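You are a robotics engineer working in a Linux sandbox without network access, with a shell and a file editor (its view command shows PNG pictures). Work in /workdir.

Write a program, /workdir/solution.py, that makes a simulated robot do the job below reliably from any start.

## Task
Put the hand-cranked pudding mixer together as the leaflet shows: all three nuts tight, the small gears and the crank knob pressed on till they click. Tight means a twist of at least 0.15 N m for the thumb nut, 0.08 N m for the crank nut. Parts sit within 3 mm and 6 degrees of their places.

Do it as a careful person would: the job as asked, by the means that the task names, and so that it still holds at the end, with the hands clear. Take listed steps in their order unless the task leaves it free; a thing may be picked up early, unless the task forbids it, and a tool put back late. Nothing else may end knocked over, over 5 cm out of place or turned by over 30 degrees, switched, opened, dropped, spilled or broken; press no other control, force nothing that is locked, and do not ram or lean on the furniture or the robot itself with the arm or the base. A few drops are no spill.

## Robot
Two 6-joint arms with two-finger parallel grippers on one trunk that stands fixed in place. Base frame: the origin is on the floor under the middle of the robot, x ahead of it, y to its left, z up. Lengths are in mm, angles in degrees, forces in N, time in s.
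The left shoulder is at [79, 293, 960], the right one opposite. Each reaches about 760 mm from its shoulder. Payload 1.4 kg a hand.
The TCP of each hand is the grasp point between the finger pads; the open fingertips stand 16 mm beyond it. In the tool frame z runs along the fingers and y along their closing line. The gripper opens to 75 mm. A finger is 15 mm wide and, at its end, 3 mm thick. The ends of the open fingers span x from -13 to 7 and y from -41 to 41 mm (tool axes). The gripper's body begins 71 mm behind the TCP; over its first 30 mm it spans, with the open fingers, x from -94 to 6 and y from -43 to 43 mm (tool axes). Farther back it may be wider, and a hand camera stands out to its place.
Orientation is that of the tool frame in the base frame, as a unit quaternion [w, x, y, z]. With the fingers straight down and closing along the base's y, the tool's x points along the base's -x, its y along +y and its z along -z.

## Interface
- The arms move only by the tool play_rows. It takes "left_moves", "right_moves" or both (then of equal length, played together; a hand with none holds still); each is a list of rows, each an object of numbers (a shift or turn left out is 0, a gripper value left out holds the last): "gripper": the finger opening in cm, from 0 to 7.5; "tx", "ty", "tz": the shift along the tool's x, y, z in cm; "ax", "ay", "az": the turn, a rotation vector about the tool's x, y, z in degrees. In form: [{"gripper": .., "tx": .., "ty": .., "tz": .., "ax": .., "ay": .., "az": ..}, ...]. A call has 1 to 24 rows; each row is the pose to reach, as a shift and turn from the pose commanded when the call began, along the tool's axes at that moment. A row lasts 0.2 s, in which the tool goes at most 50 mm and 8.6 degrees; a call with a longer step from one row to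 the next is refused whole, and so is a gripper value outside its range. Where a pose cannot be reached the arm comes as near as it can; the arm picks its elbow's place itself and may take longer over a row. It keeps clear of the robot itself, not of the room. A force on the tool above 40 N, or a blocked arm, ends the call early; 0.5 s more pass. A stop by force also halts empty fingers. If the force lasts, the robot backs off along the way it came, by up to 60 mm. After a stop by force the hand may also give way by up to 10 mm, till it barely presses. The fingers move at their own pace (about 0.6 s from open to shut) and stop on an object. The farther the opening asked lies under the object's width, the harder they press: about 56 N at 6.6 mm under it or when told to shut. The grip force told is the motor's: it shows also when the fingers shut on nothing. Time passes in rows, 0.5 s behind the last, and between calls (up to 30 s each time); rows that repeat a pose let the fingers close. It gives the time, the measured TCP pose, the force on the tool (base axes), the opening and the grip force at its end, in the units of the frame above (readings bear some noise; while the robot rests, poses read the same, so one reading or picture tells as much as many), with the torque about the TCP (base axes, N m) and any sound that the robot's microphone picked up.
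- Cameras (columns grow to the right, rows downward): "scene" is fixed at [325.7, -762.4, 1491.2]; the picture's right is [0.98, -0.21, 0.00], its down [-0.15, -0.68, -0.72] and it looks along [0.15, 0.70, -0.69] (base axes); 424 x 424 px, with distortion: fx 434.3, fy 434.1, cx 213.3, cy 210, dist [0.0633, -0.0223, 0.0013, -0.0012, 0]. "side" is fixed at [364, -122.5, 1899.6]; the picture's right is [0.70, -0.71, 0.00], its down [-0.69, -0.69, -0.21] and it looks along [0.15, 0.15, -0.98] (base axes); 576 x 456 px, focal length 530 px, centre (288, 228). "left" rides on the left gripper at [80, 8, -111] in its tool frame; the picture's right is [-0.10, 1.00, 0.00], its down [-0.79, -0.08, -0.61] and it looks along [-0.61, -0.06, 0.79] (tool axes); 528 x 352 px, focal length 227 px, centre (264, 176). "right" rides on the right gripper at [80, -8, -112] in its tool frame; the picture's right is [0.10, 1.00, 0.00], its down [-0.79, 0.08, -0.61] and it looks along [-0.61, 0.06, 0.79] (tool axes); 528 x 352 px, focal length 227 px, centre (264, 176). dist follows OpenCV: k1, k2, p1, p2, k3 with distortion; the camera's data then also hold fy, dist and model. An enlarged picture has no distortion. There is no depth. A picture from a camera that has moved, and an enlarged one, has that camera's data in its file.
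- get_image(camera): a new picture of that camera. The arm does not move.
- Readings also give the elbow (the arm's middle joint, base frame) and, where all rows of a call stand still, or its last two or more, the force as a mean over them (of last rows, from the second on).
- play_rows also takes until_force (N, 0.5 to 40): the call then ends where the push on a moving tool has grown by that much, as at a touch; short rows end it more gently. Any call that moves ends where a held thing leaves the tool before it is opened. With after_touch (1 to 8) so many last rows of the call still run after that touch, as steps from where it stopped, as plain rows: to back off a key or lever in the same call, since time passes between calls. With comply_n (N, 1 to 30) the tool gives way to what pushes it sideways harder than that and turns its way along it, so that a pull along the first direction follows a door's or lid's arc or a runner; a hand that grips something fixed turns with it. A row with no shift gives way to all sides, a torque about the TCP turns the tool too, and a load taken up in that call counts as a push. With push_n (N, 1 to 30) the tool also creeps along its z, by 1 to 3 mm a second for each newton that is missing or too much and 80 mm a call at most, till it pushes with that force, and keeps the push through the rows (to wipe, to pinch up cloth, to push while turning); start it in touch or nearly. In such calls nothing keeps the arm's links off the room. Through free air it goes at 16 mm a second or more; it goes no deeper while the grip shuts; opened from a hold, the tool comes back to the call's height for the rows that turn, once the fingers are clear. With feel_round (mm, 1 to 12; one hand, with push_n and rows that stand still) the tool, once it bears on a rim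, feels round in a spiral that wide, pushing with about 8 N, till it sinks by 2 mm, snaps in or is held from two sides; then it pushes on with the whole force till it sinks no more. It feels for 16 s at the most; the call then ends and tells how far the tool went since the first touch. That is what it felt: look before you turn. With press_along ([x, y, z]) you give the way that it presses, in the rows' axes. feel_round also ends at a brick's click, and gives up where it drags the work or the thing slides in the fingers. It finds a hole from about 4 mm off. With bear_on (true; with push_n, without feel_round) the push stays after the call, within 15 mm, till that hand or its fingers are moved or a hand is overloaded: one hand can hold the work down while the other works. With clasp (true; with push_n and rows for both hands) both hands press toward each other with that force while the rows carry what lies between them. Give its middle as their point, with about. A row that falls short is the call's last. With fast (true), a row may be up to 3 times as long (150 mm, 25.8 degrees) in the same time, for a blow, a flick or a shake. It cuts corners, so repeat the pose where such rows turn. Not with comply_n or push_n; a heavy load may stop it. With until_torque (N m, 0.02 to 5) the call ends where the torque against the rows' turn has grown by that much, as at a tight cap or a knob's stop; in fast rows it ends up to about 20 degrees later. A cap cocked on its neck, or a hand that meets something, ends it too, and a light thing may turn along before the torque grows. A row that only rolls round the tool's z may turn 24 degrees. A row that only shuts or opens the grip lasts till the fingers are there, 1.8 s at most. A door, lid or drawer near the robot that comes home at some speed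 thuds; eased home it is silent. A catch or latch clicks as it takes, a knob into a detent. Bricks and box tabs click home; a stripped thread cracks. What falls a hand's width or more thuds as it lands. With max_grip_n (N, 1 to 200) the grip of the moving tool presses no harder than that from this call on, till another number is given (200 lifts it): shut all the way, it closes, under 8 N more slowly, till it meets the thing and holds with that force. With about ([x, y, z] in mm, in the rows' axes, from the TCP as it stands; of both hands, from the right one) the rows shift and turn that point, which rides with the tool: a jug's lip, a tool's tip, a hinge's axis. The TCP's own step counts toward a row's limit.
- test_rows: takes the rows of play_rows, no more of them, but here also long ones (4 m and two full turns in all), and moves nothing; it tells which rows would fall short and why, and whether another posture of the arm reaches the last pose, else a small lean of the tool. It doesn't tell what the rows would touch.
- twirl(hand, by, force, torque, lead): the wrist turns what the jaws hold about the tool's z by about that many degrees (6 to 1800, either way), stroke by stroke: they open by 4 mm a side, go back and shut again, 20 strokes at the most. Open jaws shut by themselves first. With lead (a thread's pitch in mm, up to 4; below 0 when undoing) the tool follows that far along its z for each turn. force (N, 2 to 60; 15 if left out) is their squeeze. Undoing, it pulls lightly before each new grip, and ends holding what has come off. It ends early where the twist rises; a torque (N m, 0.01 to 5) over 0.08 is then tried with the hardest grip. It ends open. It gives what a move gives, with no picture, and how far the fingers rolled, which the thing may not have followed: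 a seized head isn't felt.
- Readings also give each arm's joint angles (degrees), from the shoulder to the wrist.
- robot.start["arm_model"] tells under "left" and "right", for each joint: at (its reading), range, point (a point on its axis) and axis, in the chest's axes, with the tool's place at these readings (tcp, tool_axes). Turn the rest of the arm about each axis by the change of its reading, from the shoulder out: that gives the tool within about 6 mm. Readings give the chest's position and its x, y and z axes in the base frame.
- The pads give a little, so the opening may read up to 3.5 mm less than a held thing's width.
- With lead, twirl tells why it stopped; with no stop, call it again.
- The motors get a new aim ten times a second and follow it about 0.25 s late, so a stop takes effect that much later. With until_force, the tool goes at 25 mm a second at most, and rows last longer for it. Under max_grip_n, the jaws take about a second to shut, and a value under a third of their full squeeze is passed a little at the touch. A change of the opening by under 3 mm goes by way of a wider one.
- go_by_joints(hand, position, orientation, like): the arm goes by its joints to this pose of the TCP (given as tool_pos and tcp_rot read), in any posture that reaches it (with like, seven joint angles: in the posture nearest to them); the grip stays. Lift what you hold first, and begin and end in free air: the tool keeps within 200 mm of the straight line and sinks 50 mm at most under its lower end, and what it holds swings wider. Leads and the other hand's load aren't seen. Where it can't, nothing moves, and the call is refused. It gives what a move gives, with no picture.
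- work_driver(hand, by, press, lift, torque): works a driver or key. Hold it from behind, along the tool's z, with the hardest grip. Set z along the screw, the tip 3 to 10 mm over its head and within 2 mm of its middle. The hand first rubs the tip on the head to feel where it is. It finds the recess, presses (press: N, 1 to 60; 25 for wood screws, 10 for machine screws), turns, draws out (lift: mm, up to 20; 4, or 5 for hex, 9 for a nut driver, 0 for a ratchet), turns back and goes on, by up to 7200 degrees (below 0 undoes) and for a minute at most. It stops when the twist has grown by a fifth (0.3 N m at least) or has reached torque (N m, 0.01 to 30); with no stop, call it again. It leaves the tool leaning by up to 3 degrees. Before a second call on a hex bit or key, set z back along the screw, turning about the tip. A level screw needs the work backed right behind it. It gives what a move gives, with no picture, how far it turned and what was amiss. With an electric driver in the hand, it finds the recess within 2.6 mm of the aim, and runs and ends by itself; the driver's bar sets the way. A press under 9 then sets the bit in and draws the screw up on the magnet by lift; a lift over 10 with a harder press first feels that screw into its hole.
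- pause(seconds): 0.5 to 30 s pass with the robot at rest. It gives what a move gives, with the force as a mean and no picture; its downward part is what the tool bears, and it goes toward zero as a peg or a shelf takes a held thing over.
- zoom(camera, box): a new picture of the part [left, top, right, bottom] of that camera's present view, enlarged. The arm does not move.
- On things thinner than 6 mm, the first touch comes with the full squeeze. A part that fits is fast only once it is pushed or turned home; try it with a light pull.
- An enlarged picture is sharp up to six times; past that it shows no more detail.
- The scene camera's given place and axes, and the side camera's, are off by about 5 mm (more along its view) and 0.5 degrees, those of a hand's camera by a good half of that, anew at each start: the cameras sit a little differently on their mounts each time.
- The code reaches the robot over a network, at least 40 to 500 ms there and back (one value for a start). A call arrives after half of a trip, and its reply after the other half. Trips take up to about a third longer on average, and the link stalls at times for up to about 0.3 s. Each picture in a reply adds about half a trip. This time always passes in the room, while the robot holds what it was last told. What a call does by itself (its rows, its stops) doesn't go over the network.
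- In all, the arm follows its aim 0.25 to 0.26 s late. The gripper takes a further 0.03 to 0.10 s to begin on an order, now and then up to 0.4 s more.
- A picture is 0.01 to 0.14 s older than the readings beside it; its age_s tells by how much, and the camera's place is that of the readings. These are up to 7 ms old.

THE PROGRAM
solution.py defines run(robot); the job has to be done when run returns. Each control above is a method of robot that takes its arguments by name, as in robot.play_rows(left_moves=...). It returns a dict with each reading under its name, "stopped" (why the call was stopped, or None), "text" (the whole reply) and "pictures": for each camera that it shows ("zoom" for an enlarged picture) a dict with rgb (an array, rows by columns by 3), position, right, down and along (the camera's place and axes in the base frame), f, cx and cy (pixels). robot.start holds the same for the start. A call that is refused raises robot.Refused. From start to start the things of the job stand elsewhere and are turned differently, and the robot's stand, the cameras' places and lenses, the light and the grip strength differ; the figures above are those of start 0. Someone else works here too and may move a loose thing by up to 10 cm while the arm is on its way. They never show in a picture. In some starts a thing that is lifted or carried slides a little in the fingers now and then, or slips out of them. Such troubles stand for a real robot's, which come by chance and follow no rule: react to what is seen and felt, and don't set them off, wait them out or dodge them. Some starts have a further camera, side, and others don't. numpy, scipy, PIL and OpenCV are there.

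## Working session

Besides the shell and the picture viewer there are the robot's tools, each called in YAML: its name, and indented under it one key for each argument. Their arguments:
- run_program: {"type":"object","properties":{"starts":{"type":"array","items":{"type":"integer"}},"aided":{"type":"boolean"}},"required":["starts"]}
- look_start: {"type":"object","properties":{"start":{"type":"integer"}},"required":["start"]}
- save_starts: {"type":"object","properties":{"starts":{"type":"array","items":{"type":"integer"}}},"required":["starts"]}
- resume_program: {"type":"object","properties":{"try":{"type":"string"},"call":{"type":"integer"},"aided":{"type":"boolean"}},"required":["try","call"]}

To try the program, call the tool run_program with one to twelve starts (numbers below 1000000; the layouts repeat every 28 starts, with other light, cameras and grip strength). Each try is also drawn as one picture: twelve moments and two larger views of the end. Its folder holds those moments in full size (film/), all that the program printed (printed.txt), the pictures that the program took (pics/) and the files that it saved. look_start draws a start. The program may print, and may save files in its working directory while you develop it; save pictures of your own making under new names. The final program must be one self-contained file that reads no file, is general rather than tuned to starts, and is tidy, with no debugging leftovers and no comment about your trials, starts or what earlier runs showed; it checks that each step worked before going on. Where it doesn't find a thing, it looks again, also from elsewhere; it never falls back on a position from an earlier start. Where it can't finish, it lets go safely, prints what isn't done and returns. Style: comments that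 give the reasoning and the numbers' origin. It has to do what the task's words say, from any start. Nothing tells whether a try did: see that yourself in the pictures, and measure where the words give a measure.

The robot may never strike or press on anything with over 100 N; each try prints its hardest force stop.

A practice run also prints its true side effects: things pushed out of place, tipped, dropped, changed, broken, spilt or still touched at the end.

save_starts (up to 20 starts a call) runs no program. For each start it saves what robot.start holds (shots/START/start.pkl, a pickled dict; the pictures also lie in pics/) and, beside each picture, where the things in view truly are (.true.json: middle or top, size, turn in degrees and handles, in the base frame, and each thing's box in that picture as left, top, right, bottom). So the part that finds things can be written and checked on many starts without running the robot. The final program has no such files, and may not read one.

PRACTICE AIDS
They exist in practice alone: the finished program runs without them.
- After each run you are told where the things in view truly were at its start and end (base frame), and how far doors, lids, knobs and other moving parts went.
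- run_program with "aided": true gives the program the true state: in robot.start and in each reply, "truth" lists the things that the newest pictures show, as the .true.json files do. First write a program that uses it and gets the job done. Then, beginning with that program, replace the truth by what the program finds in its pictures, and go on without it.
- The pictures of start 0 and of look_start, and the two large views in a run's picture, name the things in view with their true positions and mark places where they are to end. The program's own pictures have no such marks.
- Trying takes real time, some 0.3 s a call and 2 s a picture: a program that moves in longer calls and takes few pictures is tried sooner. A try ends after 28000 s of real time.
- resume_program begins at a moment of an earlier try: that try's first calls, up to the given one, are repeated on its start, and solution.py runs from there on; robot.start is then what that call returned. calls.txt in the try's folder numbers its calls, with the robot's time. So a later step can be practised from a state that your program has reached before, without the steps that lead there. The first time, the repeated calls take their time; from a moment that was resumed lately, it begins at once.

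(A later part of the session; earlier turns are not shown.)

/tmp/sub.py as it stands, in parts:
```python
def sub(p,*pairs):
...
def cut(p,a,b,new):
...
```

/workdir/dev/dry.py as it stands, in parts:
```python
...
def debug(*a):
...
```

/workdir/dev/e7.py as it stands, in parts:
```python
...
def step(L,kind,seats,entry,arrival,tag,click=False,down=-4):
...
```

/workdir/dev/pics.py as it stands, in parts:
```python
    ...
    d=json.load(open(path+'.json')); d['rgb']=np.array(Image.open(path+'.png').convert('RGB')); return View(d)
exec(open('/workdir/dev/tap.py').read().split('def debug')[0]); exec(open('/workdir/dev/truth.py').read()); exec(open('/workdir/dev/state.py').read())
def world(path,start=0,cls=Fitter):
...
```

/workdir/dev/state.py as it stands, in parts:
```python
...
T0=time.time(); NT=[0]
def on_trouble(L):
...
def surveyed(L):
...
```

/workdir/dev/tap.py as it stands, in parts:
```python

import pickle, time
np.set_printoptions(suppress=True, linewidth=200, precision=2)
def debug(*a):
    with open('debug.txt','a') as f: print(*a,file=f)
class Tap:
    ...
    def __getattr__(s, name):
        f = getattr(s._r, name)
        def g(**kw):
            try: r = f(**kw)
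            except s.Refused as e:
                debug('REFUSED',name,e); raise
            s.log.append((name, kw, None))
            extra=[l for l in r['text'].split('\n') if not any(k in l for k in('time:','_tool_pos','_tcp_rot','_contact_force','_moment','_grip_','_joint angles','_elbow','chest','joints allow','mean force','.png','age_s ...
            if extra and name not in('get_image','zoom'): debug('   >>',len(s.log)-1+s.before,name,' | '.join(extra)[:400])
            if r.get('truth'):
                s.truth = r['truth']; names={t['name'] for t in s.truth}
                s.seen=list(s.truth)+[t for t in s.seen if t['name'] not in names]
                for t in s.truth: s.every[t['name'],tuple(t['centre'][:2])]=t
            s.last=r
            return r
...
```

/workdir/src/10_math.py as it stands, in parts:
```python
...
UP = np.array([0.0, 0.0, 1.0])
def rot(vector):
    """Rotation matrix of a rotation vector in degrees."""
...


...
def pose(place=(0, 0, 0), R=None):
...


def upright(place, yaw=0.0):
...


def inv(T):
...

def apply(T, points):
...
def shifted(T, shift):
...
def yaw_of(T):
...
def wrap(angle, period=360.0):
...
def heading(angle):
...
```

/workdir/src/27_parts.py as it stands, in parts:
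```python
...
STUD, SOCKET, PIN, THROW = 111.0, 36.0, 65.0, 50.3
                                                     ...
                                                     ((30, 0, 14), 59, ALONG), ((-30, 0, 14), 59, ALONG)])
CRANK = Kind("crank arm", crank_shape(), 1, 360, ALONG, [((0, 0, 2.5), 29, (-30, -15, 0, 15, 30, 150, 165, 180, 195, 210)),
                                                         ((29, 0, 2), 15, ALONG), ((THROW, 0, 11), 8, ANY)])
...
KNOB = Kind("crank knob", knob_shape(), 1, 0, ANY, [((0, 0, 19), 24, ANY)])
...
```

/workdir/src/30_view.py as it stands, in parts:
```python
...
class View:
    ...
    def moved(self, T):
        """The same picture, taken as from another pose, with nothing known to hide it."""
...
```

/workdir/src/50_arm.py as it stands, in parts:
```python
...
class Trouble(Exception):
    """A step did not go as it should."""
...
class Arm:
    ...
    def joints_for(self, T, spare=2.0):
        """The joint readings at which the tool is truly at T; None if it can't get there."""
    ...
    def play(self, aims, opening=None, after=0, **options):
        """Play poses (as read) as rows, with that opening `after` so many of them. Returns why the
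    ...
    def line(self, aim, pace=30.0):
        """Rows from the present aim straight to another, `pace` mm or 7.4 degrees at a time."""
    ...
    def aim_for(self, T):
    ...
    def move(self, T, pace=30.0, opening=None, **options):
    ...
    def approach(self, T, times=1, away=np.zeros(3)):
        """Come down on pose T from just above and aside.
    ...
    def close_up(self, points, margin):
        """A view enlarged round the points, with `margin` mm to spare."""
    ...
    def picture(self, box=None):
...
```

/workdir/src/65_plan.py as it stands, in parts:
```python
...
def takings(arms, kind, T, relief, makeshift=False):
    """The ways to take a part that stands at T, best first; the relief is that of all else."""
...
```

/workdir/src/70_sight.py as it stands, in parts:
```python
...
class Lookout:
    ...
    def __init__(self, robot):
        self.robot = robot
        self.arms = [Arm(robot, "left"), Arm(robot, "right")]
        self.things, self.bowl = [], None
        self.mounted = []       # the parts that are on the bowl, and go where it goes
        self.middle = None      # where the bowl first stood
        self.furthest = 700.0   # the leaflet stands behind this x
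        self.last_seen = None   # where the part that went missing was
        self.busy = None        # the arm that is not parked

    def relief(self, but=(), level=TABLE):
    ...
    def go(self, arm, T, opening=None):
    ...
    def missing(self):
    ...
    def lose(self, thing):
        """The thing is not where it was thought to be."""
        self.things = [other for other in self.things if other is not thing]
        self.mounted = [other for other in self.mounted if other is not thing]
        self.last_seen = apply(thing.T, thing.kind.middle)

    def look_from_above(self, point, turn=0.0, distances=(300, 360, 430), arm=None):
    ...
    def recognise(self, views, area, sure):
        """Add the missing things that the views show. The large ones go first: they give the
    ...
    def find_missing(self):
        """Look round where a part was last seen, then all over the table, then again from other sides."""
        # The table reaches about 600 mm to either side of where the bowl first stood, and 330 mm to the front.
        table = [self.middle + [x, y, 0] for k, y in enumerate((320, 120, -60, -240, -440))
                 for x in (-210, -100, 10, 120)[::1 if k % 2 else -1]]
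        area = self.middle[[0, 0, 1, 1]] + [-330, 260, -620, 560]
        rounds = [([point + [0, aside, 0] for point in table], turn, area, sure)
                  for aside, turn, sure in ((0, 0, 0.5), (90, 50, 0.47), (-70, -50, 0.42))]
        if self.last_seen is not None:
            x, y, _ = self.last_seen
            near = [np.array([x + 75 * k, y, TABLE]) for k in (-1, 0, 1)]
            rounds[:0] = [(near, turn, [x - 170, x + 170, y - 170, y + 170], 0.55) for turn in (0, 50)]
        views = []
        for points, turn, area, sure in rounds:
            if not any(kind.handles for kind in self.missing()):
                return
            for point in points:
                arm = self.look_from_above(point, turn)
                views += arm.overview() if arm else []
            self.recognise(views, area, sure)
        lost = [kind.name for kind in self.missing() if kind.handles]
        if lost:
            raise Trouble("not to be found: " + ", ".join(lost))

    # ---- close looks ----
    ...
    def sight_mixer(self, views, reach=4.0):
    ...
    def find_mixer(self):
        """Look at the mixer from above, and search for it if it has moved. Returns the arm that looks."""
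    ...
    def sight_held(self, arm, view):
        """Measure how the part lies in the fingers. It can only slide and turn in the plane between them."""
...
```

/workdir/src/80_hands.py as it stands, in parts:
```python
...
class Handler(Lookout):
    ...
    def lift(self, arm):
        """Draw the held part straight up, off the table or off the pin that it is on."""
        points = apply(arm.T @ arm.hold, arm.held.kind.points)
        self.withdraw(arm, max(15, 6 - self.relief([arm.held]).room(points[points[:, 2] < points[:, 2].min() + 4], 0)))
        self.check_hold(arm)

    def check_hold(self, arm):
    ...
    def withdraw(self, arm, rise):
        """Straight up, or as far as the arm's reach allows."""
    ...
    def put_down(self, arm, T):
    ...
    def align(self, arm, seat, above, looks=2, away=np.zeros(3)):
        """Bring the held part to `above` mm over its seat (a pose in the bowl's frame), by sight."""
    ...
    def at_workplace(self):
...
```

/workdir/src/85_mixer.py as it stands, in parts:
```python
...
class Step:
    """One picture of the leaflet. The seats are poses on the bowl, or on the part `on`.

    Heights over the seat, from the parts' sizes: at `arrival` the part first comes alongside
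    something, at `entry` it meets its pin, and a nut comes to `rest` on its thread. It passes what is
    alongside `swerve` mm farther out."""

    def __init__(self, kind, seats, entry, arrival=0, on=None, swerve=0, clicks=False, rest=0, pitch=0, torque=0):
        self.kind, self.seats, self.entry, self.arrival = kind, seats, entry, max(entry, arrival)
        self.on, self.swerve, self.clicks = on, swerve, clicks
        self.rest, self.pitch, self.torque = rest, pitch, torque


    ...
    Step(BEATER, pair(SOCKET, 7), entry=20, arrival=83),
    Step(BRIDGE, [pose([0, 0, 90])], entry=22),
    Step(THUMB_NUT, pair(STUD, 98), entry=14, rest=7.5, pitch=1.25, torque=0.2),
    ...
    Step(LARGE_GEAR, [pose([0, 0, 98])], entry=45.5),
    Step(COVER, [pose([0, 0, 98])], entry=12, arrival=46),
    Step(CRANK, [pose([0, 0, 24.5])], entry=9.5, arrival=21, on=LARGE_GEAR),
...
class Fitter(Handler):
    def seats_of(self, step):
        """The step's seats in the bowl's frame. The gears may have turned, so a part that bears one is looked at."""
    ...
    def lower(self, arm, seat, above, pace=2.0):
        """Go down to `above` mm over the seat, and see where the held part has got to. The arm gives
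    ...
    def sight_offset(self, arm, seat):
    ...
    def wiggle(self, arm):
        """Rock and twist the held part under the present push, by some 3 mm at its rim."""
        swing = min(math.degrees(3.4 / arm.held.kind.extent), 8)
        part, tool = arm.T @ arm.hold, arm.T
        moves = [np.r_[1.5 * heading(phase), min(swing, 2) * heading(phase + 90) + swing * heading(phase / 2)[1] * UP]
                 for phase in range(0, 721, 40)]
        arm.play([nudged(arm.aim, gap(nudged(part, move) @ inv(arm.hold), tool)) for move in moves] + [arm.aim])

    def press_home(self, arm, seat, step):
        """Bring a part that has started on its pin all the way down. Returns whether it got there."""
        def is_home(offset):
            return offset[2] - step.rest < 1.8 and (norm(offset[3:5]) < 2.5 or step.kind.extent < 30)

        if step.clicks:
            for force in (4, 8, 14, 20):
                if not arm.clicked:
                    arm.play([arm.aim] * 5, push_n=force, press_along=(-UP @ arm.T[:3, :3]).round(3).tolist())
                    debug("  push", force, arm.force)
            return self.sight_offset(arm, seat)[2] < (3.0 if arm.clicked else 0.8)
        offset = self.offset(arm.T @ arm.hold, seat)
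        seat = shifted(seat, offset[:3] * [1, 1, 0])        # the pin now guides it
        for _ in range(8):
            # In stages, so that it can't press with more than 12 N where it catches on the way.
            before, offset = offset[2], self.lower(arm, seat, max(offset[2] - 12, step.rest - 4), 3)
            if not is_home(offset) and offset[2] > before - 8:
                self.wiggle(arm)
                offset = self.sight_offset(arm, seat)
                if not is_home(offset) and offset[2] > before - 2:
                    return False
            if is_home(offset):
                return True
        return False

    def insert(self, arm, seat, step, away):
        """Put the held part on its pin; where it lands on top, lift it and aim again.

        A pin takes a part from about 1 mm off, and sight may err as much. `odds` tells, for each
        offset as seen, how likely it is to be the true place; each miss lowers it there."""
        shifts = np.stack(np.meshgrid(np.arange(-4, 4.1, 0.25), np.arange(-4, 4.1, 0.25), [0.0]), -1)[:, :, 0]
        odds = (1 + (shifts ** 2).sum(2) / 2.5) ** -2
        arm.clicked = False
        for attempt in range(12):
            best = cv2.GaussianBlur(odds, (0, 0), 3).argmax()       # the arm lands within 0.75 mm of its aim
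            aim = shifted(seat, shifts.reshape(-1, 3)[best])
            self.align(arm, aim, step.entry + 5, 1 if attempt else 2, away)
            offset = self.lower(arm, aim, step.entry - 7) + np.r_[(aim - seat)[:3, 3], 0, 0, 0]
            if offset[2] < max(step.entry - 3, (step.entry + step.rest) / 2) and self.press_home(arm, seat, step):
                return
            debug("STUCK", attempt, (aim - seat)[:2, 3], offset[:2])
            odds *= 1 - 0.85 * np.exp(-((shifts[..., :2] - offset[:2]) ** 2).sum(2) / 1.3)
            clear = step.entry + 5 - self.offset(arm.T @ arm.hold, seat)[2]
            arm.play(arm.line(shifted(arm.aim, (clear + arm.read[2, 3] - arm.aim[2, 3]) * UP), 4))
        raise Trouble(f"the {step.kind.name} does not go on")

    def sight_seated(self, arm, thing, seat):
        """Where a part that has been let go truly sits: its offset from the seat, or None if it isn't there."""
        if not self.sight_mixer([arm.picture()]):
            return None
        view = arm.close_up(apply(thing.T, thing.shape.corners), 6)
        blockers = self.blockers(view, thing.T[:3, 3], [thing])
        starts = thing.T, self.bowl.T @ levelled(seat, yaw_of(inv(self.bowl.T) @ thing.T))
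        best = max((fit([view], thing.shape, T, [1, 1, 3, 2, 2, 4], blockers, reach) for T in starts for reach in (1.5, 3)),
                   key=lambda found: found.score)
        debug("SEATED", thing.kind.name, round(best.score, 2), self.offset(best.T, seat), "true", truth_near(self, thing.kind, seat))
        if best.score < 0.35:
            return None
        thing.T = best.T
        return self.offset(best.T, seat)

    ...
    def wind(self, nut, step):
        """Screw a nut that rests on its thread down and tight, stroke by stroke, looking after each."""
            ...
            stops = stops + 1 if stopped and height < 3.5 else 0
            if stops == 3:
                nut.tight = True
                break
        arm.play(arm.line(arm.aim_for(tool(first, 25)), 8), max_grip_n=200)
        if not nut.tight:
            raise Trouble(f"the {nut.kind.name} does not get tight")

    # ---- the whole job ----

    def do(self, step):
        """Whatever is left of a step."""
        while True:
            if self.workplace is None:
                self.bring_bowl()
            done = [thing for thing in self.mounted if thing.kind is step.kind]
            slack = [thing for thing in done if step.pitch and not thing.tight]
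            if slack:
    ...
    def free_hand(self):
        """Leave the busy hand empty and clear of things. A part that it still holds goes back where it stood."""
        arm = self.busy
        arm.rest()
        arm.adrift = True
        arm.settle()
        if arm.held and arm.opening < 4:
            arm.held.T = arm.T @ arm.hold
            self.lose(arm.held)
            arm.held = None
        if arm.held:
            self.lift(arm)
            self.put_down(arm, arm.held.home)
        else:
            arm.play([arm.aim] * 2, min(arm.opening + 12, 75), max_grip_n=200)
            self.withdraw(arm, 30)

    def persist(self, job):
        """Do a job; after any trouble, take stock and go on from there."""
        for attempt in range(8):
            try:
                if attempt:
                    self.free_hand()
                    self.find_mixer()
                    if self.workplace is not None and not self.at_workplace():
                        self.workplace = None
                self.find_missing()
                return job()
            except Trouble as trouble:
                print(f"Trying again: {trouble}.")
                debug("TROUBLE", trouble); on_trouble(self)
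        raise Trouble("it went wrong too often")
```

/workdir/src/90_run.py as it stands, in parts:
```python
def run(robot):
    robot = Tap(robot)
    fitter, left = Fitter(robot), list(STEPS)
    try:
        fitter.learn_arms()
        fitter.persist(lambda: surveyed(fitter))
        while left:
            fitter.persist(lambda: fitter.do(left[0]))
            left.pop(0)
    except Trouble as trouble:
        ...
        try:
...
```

```bash
cd /workdir; rm -rf /tmp/src_bak3; cp -r src /tmp/src_bak3; cat > /tmp/e1.py <<'EOF'
exec(open('/tmp/sub.py').read())
M='src/85_mixer.py'
sub(M,
('''    alongside `swerve` mm farther out."""

    def __init__(self, kind, seats, entry, arrival=0, on=None, swerve=0, clicks=False, rest=0, pitch=0, torque=0):
        self.kind, self.seats, self.entry, self.arrival = kind, seats, entry, max(entry, arrival)
        self.on, self.swerve, self.clicks = on, swerve, clicks
        self.rest, self.pitch, self.torque = rest, pitch, torque
''','''    alongside `swerve` mm farther out. A part that goes on two pins has them `span` mm from its middle."""

    def __init__(self, kind, seats, entry, arrival=0, on=None, swerve=0, span=0, clicks=False, rest=0, pitch=0, torque=0):
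        self.kind, self.seats, self.entry, self.arrival = kind, seats, entry, max(entry, arrival)
        self.on, self.swerve, self.span, self.clicks = on, swerve, span, clicks
        self.rest, self.pitch, self.torque = rest, pitch, torque

    def has_started(self, offset):
        """Whether a part at this offset from its seat is on its pin, or on both."""
        height = offset[2] + self.span * abs(math.radians(offset[4]))
        return height < max(self.entry - 3, (self.entry + self.rest) / 2)
'''),
("[pose([0, 0, 90])], entry=22),","[pose([0, 0, 90])], entry=22, span=STUD),"),
("entry=12, arrival=46),","entry=12, arrival=46, span=PIN),"),
("tool)) for move in moves] + [arm.aim])","tool)) for move in moves] + [arm.aim],\n                 until_force=20)"),
('''        for _ in range(8):
            # In stages, so that it can't press with more than 12 N where it catches on the way.
            before, offset = offset[2], self.lower(arm, seat, max(offset[2] - 12, step.rest - 4), 3)
            if not is_home(offset) and offset[2] > before - 8:
''','''        for _ in range(10):
            # In stages, so that it presses with no more than about 12 N where it catches on the way.
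            before, offset = offset[2], self.lower(arm, seat, max(offset[2] - 10, step.rest - 4), 3)
            if not is_home(offset) and offset[2] > before - 6:
'''))
cut(M,"    def insert(self","    def sight_seated",'''    def hook_on(self, arm, seat, step, attempt):
        """Start the crank on its hexagon, which has no lead-in and 0.3 mm of play.

        Tipped by 10 degrees and set 3.5 mm toward its low side, the hole takes in a corner of the
        hexagon even from 2 mm off. Drawn back under a light touch, its walls lead the rest in.
        Friction holds the crank back by some millimetres, so the draw goes on past the middle."""
        def tipped(way, slide, aside=0.0, tip=10.0):
            return seat @ pose(slide * heading(way) + aside * heading(way + 90), rot(tip * heading(way + 90)))

        def tool(T, above):
            return shifted(self.bowl.T @ T, (step.entry + above) * UP) @ inv(arm.hold)

        # Any flat may be the low one, but for that on the side of the crank's arm.
        ways = [way for way in (180, 120, 240, 60, 300)
                if all(arm.joints_for(tool(tipped(way, slide), above)) is not None for slide, above in ((4, 12), (-7, -5)))]
        way = ways[attempt % len(ways)] if ways else 180
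        self.align(arm, tipped(way, 3.5), step.entry + 5, 1 if attempt else 2, -(self.bowl.T @ seat)[:3, :3] @ heading(way))
        down = [tool(tipped(way, 3.5), above) for above in (3, 1, -1, -2.5, -2.5)]
        back = [tool(tipped(way, 3.5 - 10.5 * k / 12, 1.2 * heading(90 * k)[1]), -2.5 - k / 6) for k in range(1, 13)]
        level = [tool(tipped(way, k - 7, 0, 10 - 10 * k / 7), -4.5 - k / 3) for k in range(1, 8)]
        arm.play([arm.aim_for(T) for T in down + back + level])
        debug("HOOK", way, arm.grip.tilt)
        return self.sight_offset(arm, seat)

    def insert(self, arm, seat, step, away):
        """Put the held part on its pin; where it lands on top, lift it and aim again.

        A pin takes a part from about 1 mm off, and sight may err as much. `odds` tells, for each
        offset as seen, how likely it is to be the true place; each miss lowers it there."""
        shifts = np.stack(np.meshgrid(np.arange(-4, 4.1, 0.25), np.arange(-4, 4.1, 0.25), [0.0]), -1)[:, :, 0]
        odds = (1 + (shifts ** 2).sum(2) / 2.5) ** -2
        arm.clicked = False
        for attempt in range(9):
            shift = shifts.reshape(-1, 3)[cv2.GaussianBlur(odds, (0, 0), 3).argmax()]   # it lands within 0.75 mm of its aim
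            if step.kind is CRANK:
                offset = landed = self.hook_on(arm, seat, step, attempt)
            else:
                self.align(arm, shifted(seat, shift), step.entry + 5, 1 if attempt else 2, away)
                offset = landed = self.lower(arm, shifted(seat, shift), step.entry - 6.5) + np.r_[shift, 0, 0, 0]
                if not step.has_started(offset):
                    self.wiggle(arm)
                    offset = self.sight_offset(arm, seat)
                    debug("WIGGLE", step.has_started(offset))
            if step.has_started(offset) and self.press_home(arm, seat, step):
                debug("ON", step.kind.name, attempt)
                return
            debug("STUCK", attempt, shift[:2], landed[:2])
            for missed in (shift, landed):      # under the push it may have slid from the one to the other
                odds *= 1 - 0.6 * np.exp(-((shifts[..., :2] - missed[:2]) ** 2).sum(2) / 1.3)
            clear = step.entry + 5 - self.offset(arm.T @ arm.hold, seat)[2]
            arm.play(arm.line(shifted(arm.aim, (clear + arm.read[2, 3] - arm.aim[2, 3]) * UP), 4))
        raise Trouble(f"the {step.kind.name} does not go on")

''')
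sub(M,
('''    # ---- the whole job ----
''','''    # ---- the crank's turn ----

    def square_crank(self, step):
        """Turn the crank back along the bridge, if the work on its nut and its knob has turned it."""
        for _ in range(6):
            seat = self.seats_of(step)[0]
            askew = wrap(yaw_of(seat), 180)
            debug("ASKEW", round(askew, 1))
            if abs(askew) < 2.5:
                return
            self.turn_crank(seat, -np.clip(askew, -18, 18))
        raise Trouble("the crank does not stay along the bridge")

    def turn_crank(self, seat, angle):
        """Fingers that shut gently along the knob's circle bring it to the middle between them."""
        knob = next(thing for thing in self.mounted if thing.kind is KNOB)
        knob.T, goal = self.bowl.T @ seat, upright([0, 0, 0], angle) @ seat
        takes = [take for take in takings(self.arms, KNOB, self.bowl.T @ goal, self.relief([knob]))
                 if abs(take.grip.hold[1, 1]) > 0.8]
        if not takes:
            raise Trouble("no hand can turn the crank")
        take = min(takes, key=lambda take: take.cost - 10 * abs(take.grip.hold[1, 1]))
        arm = take.arm

        def tool(above):
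            return shifted(self.bowl.T @ goal, above * UP) @ inv(take.grip.hold)

        self.go(arm, tool(25), 70)
        arm.approach(tool(25))
        self.sight_mixer([arm.picture()])
        arm.approach(tool(22))
        arm.move(tool(3), pace=8)
        arm.play([arm.aim] * 2, 0, max_grip_n=10)
        arm.play([arm.aim] * 2, take.grip.gape, max_grip_n=200)
        knob.T = self.bowl.T @ goal
        self.withdraw(arm, 25)

    # ---- the whole job ----
'''),
('''            else:
                return
            dump''','''            else:
                return self.square_crank(step) if step.kind is KNOB else None
            dump'''),
('''            self.lift(arm)
            self.put_down(arm, arm.held.home)
''','''            self.lift(arm)
            self.sight_held(arm, arm.close_up(apply(arm.T @ arm.hold, arm.held.shape.corners), 20))
            self.put_down(arm, arm.held.home)
'''))
cut(M,"    def persist(self",None,'''    def persist(self, step):
        """Do a step; after any trouble, take stock and go on from there."""
        searches = 0
        for attempt in range(8):
            try:
                if attempt:
                    self.free_hand()
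                    self.find_mixer()
                    if self.workplace is not None and not self.at_workplace():
                        self.workplace = None
                # What is not needed yet may still turn up once other things have been moved.
                if self.last_seen is not None or step.kind in self.missing():
                    self.find_missing(); surveyed(self)
                if step.kind not in self.missing():
                    return self.do(step)
                searches += 1
            except Trouble as trouble:
                print(f"Trying again: {trouble}.")
                debug("TROUBLE", trouble); on_trouble(self)
            if searches == 2:
                raise Trouble(f"a {step.kind.name} is not to be found")
        raise Trouble("it went wrong too often")


''')
sub('src/80_hands.py',
('''        self.lift(arm)
        self.sight_held(arm, arm.close_up(apply(arm.T @ arm.hold, thing.shape.corners), 12))
''','''        self.lift(arm)
        self.check_hold(arm)
        self.sight_held(arm, arm.close_up(apply(arm.T @ arm.hold, thing.shape.corners), 12))
'''),
("points[:, 2].min() + 4], 0)))\n        self.check_hold(arm)\n","points[:, 2].min() + 4], 0)))\n"))
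sub('src/70_sight.py',
('''            if not any(kind.handles for kind in self.missing()):
                return
''','''            if not any(kind.handles for kind in self.missing()):
                break
'''),
('''        lost = [kind.name for kind in self.missing() if kind.handles]
        if lost:
            raise Trouble("not to be found: " + ", ".join(lost))
''','''        self.last_seen = None
'''))
sub('src/27_parts.py',("[((0, 0, 2.5), 29, (","[((0, 0, 2.5), 27.6, ("))
sub('src/90_run.py',("        fitter.persist(lambda: surveyed(fitter))\n",""),("fitter.persist(lambda: fitter.do(left[0]))","fitter.persist(left[0])"))
EOF
python3 /tmp/e1.py; cat dev/state.py | cut -c1-330; cat dev/dry.py | cut -c1-220
```

```text
import base64, zlib
KINDS={k.name:k for k in PARTS+(BOWL,TRAY,TUBE)}
def dump(L,tag):
    th=L.things
    d=dict(things=[(t.kind.name,t.T,t.home,t.tight) for t in th],mounted=[th.index(t) for t in L.mounted],
        start={k:L.robot.start0[k] for k in('arm_model','chest position')},busy=L.arms.index(L.busy),tried=[(k.name,T) for k,T in L.tried],
        arms=[dict({k:getattr(a,k) for k in('errors','aim','lag','tries','mount','told_mount','hold','read','opening')},held=th.index(a.held) if a.held in th else None,
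                   grip=a.grip and dict(vars(a.grip),kind=a.grip.kind.name)) for a in L.arms],
        attrs={k:v for k,v in vars(L).items() if isinstance(v,(int,float,bool,np.ndarray,np.floating))})
    n=len(L.robot.log)-1+L.robot.before
    d['calls']=n; pickle.dump(d,open(f'state_{tag}.pkl','wb')); debug('== STATE',tag,'call',n,'t',round(time.time()-T0))
def load_state(L,d,live=False):
    L.things=[]
    for n,T,home,tight in d['things']:
        t=Thing(KINDS[n],pose(T[:3,3],Rotation.from_matrix(T[:3,:3]).as_matrix())); t.home,t.tight=home,tight; L.things.append(t)
    L.mounted=[L.things[i] for i in d['mounted']]; L.busy=L.arms[d['busy']]; L.tried=[(KINDS[n],T) for n,T in d['tried']]
    L.bowl=[t for t in L.things if t.kind is BOWL][0]; vars(L).update(d['attrs'])
    for a,s in zip(L.arms,d['arms']):
        vars(a).update({k:v for k,v in s.items() if not(live and k in('read','opening'))}); a.held=None if s['held'] is None else L.things[s['held']]; a.told_mounts=[a.told_mount]
        if s['grip']: a.grip=Grip.__new__(Grip); vars(a.grip).update(s['grip'],kind=KINDS[s['grip']['kind']])
    return L
def restore(cls,robot,blob):
    d=pickle.loads(zlib.decompress(base64.b64decode(blob)))
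    st=dict(robot._r.pause(seconds=0.5)); st.update(d['start'])
    st['pictures']={n:robot._r.get_image(camera=n)['pictures'][n] for n in('left','right')}
    robot.start=robot.start0=st; robot.before=d['calls']+3
    return load_state(cls(robot),d,True)
def truth_near(L,kind,seat):
    T=L.robot.seen; b=[t for t in T if t['name']=='mixer bowl']
    if not b: return None
    b=b[0]
    yaw=b['yaw']+np.clip(wrap(yaw_of(L.bowl.T)-b['yaw'],180),-.5,.5)+180*(abs(wrap(yaw_of(L.bowl.T)-b['yaw']))>90)
    B=inv(upright(np.array(b['centre'])-[0,0,56],yaw))
    c=[(gap(B@shifted(true_thing(t).T,(t['centre'][2]-t['size'][2]/2-t['foot_top_z'][0])*UP),seat),t) for t in T if NAMES.get(t['name']) is kind]
    if not c: return None
    g,t=min(c,key=lambda p:norm(p[0][:3]))
    return f"{g[:3].round(1)} y{round(g[5])} t{t['tilt']}"+(f" BOWLTILT {b['tilt']}" if b['tilt'] else '')
T0=time.time(); NT=[0]
def on_trouble(L):
    NT[0]+=1; dump(L,f'trouble{NT[0]}')
    debug('   truth:','; '.join(f"{t['name']} {t['centre']} y{t['yaw']} t{t['tilt']}" for t in L.robot.seen if t['name'] in NAMES and (t['tilt']>4 or NAMES[t['name']] in L.missing() or t['name']=='mixer bowl' or any(a.held and a.held.kind is NAMES[t['name']] for a in L.arms))))
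def surveyed(L):
    dump(L,'surveyed')
    tr=[t for t in L.robot.every.values() if t['name'] in NAMES]; b=[t for t in tr if t['name']=='mixer bowl']
    if b:
        off=L.bowl.T[:3,3]+56*UP-b[0]['centre']; tr=[true_thing(t,off) for t in tr]; out=[]
        for t in L.things:
            e=min([(round(norm((t.T-x.T)[:2,3])),round(wrap(yaw_of(t.T)-yaw_of(x.T),t.kind.period or 1e-6)*(t.kind.period>20))) for x in tr if x.kind is t.kind]+[(999,0)])
            if t.kind is not TUBE and (e[0]>4 or abs(e[1])>4): out.append(f'{t.kind.name} {e}')
        debug('SURVEY off:',out,'missing',[k.name for k in L.missing()])
def final_truth(L):
    if not L.robot.truth: return
    L.robot.get_image(camera='scene')
    for t in L.mounted: debug('FINAL',t.kind.name,truth_near(L,t.kind,inv(L.bowl.T)@t.T))
def from_truth(L):
    """skip the survey"""
    L.robot.get_image(camera='scene')
    tr=[t for t in L.robot.every.values() if t['name'] in NAMES]; b=[t for t in tr if t['name']=='mixer bowl'][0]
    off=L.bowl.T[:3,3]+56*UP-b['centre']
    for t in tr[::-1]:
        th=true_thing(t,off)
        if sum(x.kind is th.kind for x in L.things)<th.kind.count and not any(overlap(th,x) for x in L.things): L.things.append(th)
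    for k in L.missing():
        if k.handles: debug('NOT IN TRUTH',k.name); k.count=sum(x.kind is k for x in L.things)
"""dry.py first last [seed]: the whole job without physics or pictures, to try the planning"""
exec(open('/workdir/dev/pics.py').read())
import traceback
LOG=[]
def debug(*a):
    if a and a[0] in('FETCH','ASIDE','WORKPLACE','WIND','TROUBLE','RIGHT','TURN'): LOG.append(' '.join(map(str,a)))
def dump(*a): pass
def on_trouble(*a): pass
def truth_near(*a): pass
def fake_play(s,aims,opening=None,after=0,**o):
    for A in aims:
        q=s.linkage.joints(A)
        if q is None or s.linkage.spare(q)<-2: LOG.append(f'  UNREACHABLE aim {A[:3,3].round()} {traceback.extract_stack()[-3].name}/{traceback.extract_stack()[-2].name} {None if q is None else q.round()}'); break
    s.rows=getattr(s,'rows',0)+len(aims)
    if aims: s.aim=s.read=aims[-1]
    if opening is not None: s.opening=opening if opening else s.want-1
Arm.play=fake_play; Arm.rest=lambda s,seconds=0:None; Arm.close_up=lambda s,*a:None; Arm.picture=lambda s,*a:None; Arm.want=5
class Dry(Fitter):
    def look_at(s,*a,**k): return True
    def sight_mixer(s,*a,**k): return True
    def sight_held(s,*a,**k): return True
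    def sight_both(s,*a,**k): return True
    def sight_seated(s,*a,**k): return None
    def search(s,view,thing,*a,**k): return Fit(thing.T,1)
    def pick(s,thing,arm,grip): arm.want=grip.width; return super().pick(thing,arm,grip)
    def insert(s,arm,seat,step,away): s.align(arm,seat,step.entry+5,1,away); s.lower(arm,seat,step.rest)
    def wind(s,nut,step):
        seat=min(step.seats,key=lambda seat:norm(s.offset(nut.T,seat)[:3])); arm,grip,first,last=s.winding(seat,nut.kind)
        if first-last<150 or grip.tilt: debug('WIND',arm.name,grip.tilt,round(first-last))
        s.go(arm,shifted(levelled(s.bowl.T@seat,first),(step.rest+20)*UP)@inv(grip.hold),grip.gape); nut.tight=True; nut.T=s.bowl.T@seat
def layout(n,seed=0):
    r=type('R',(),{})(); r.start=pickle.load(open(f'/workdir/shots/{n}/start.pkl','rb')); r.seen=[]
    L=Dry(r); seen={}
    for f in glob.glob(f'/workdir/shots/{n}/pics/*.true.json')+glob.glob(f'/workdir/runs/*_start{n}/pics/0*.true.json'):
        d=json.load(open(f))
        for t in d if isinstance(d,list) else d.get('things',[]):
            if t['name'] in NAMES and sum(k[0]==NAMES[t['name']].name for k in seen)<NAMES[t['name']].count and not any(k[0]==NAMES[t['name']].name and norm(np.subtract(k[1],t['centre']))<5 for k in seen): seen[NAMES[t['
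    L.things=[true_thing(t) for t in seen.values()]; L.bowl=[t for t in L.things if t.kind is BOWL][0]; L.middle=L.bowl.T[:3,3].copy(); L.furthest=L.middle[0]+100
    rng=np.random.default_rng(seed*100+n)
    def drop(th,near,rad):
        rel=Relief([t for t in L.things if t is not th])
        for _ in range(3000):
            p=np.array([*(near[:2]+rng.uniform(-rad,rad,2)),0]); p[2]=rel.under(p); T=upright(p,rng.uniform(0,360))
            if p[2]<TABLE+5 and L.middle[0]-300<p[0]<L.middle[0]+150 and rel.under(apply(T,th.kind.points),10).max()<p[2]+.5: th.T=th.home=T; return True
    for k in L.missing():
        if k.handles:
            while k in L.missing(): th=Thing(k,np.eye(4)); drop(th,L.middle+[-100,0,0],250); L.things.append(th)
    if seed:
        for i in rng.permutation(len(L.loose()))[:5]: th=L.loose()[i]; drop(th,th.T[:3,3],80)
    for a in L.arms: a.reply={a.name+'_grip_force':0}
    L.busy=L.arms[0]
    for a in L.arms: L.park(a)
    return L
if __name__=='__main__':
  for n in range(int(sys.argv[1]),int(sys.argv[2])+1):
    LOG.clear(); t0=time.time(); L=layout(n,int(sys.argv[3]) if len(sys.argv)>3 else 0); res='ok'
    try:
        for step in STEPS:
            for k in range(3):
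                try: L.do(step); break
                except Trouble as e:
                    LOG.append('TROUBLE '+str(e)+' in '+'/'.join(f.name for f in traceback.extract_tb(e.__traceback__)[2:]))
                    if k==2: raise
                    L.free_hand(); L.find_mixer()
                    if L.workplace is not None and not L.at_workplace(): L.workplace=None
        for a in L.arms: L.park(a)
    except Trouble as e: res='FAIL '+str(e)+' in '+'/'.join(f.name for f in traceback.extract_tb(e.__traceback__)[2:])
    print(n,res,'asides',sum(l.startswith('ASIDE') for l in LOG),'rows',sum(getattr(a,'rows',0) for a in L.arms),round(time.time()-t0),'s',flush=True)
    for l in LOG:
        if l.startswith(('  UNR','WIND','TROUBLE')) or res!='ok' and l in LOG[-3:] or os.environ.get('V'): print('    ',l)
```

```bash
cd /workdir; cat > /tmp/e2.py <<'EOF'
exec(open('/tmp/sub.py').read())
sub('src/85_mixer.py',("if self.last_seen is not None or step.kind in self.missing():","if self.must_search or step.kind in self.missing():"))
sub('src/70_sight.py',
("        self.last_seen = None   # where the part that went missing was\n","        self.last_seen = None   # where the part that went missing was\n        self.must_search = True\n"),
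("        self.last_seen = apply(thing.T, thing.kind.middle)\n","        self.last_seen, self.must_search = apply(thing.T, thing.kind.middle), True\n"),
("            self.recognise(views, area, sure)\n        self.last_seen = None\n","            self.recognise(views, area, sure)\n        self.last_seen, self.must_search = None, False\n"))
sub('dev/tap.py',("        def g(**kw):\n","        def g(**kw):\n            if time.time()-T0>LIMIT: debug('OUT OF TIME'); raise SystemError('dev time limit')\n"),
("import pickle, time\n","import pickle, time\nLIMIT=3400\n"),
("'the torque grew'))]","'the torque grew','stops so far'))]+([r['stopped']] if r.get('stopped') and 'limit' in r['stopped'] else [])"))
sub('dev/dry.py',("    def wind(s,","    def square_crank(s,step): s.turn_crank(s.seats_of(step)[0],10); s.turn_crank(s.seats_of(step)[0],0)\n    def wind(s,"),
("    def insert(s,arm,seat,step,away): s.align","    def sight_offset(s,*a): pass\n    def insert(s,arm,seat,step,away):\n        if step.kind is CRANK: s.hook_on(arm,seat,step,0)\n        s.align"))
EOF
python3 /tmp/e2.py; cat > dev/x2.py <<'EOF'
_sq=Fitter.square_crank
def _sq2(self,step):
    if not hasattr(self,'did'):
        self.did=1; seat=self.seats_of(step)[0]; debug('ASKEW0',round(wrap(yaw_of(seat),180),1)); self.turn_crank(seat,12)
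    _sq(self,step)
Fitter.square_crank=_sq2
EOF
python3 dev/build.py dev/x2.py && python3 dev/lint.py | grep -v unused; cat dev/dry2.sh; timeout 500 dev/dry2.sh 0
```

```text
never used __getattr__
never used from_truth
never used on_plane
never used pics
never used restore
#!/bin/bash
cd /workdir
OMP_NUM_THREADS=1 timeout 560 python3 dev/dry.py 0 9 $1 > /tmp/d0.txt 2>&1 &
OMP_NUM_THREADS=1 timeout 560 python3 dev/dry.py 10 19 $1 > /tmp/d1.txt 2>&1; wait; cat /tmp/d0.txt /tmp/d1.txt | awk '/^[0-9]+ ok/{printf "%s:%s ", $1,$4; next}{print "\n" $0}' | grep -v '^$' | cut -c1-200
0:5 1:1 2:2 3:3 4:0 
     TROUBLE no hand can take the crank nut in mount/fetch/set_aside/ways_to_take
5:2 6:2 7:5 8:2 9:3 10:2 11:3 12:5 13:2 14:6 15:2 16:3 17:2 18:4 19:2 
```

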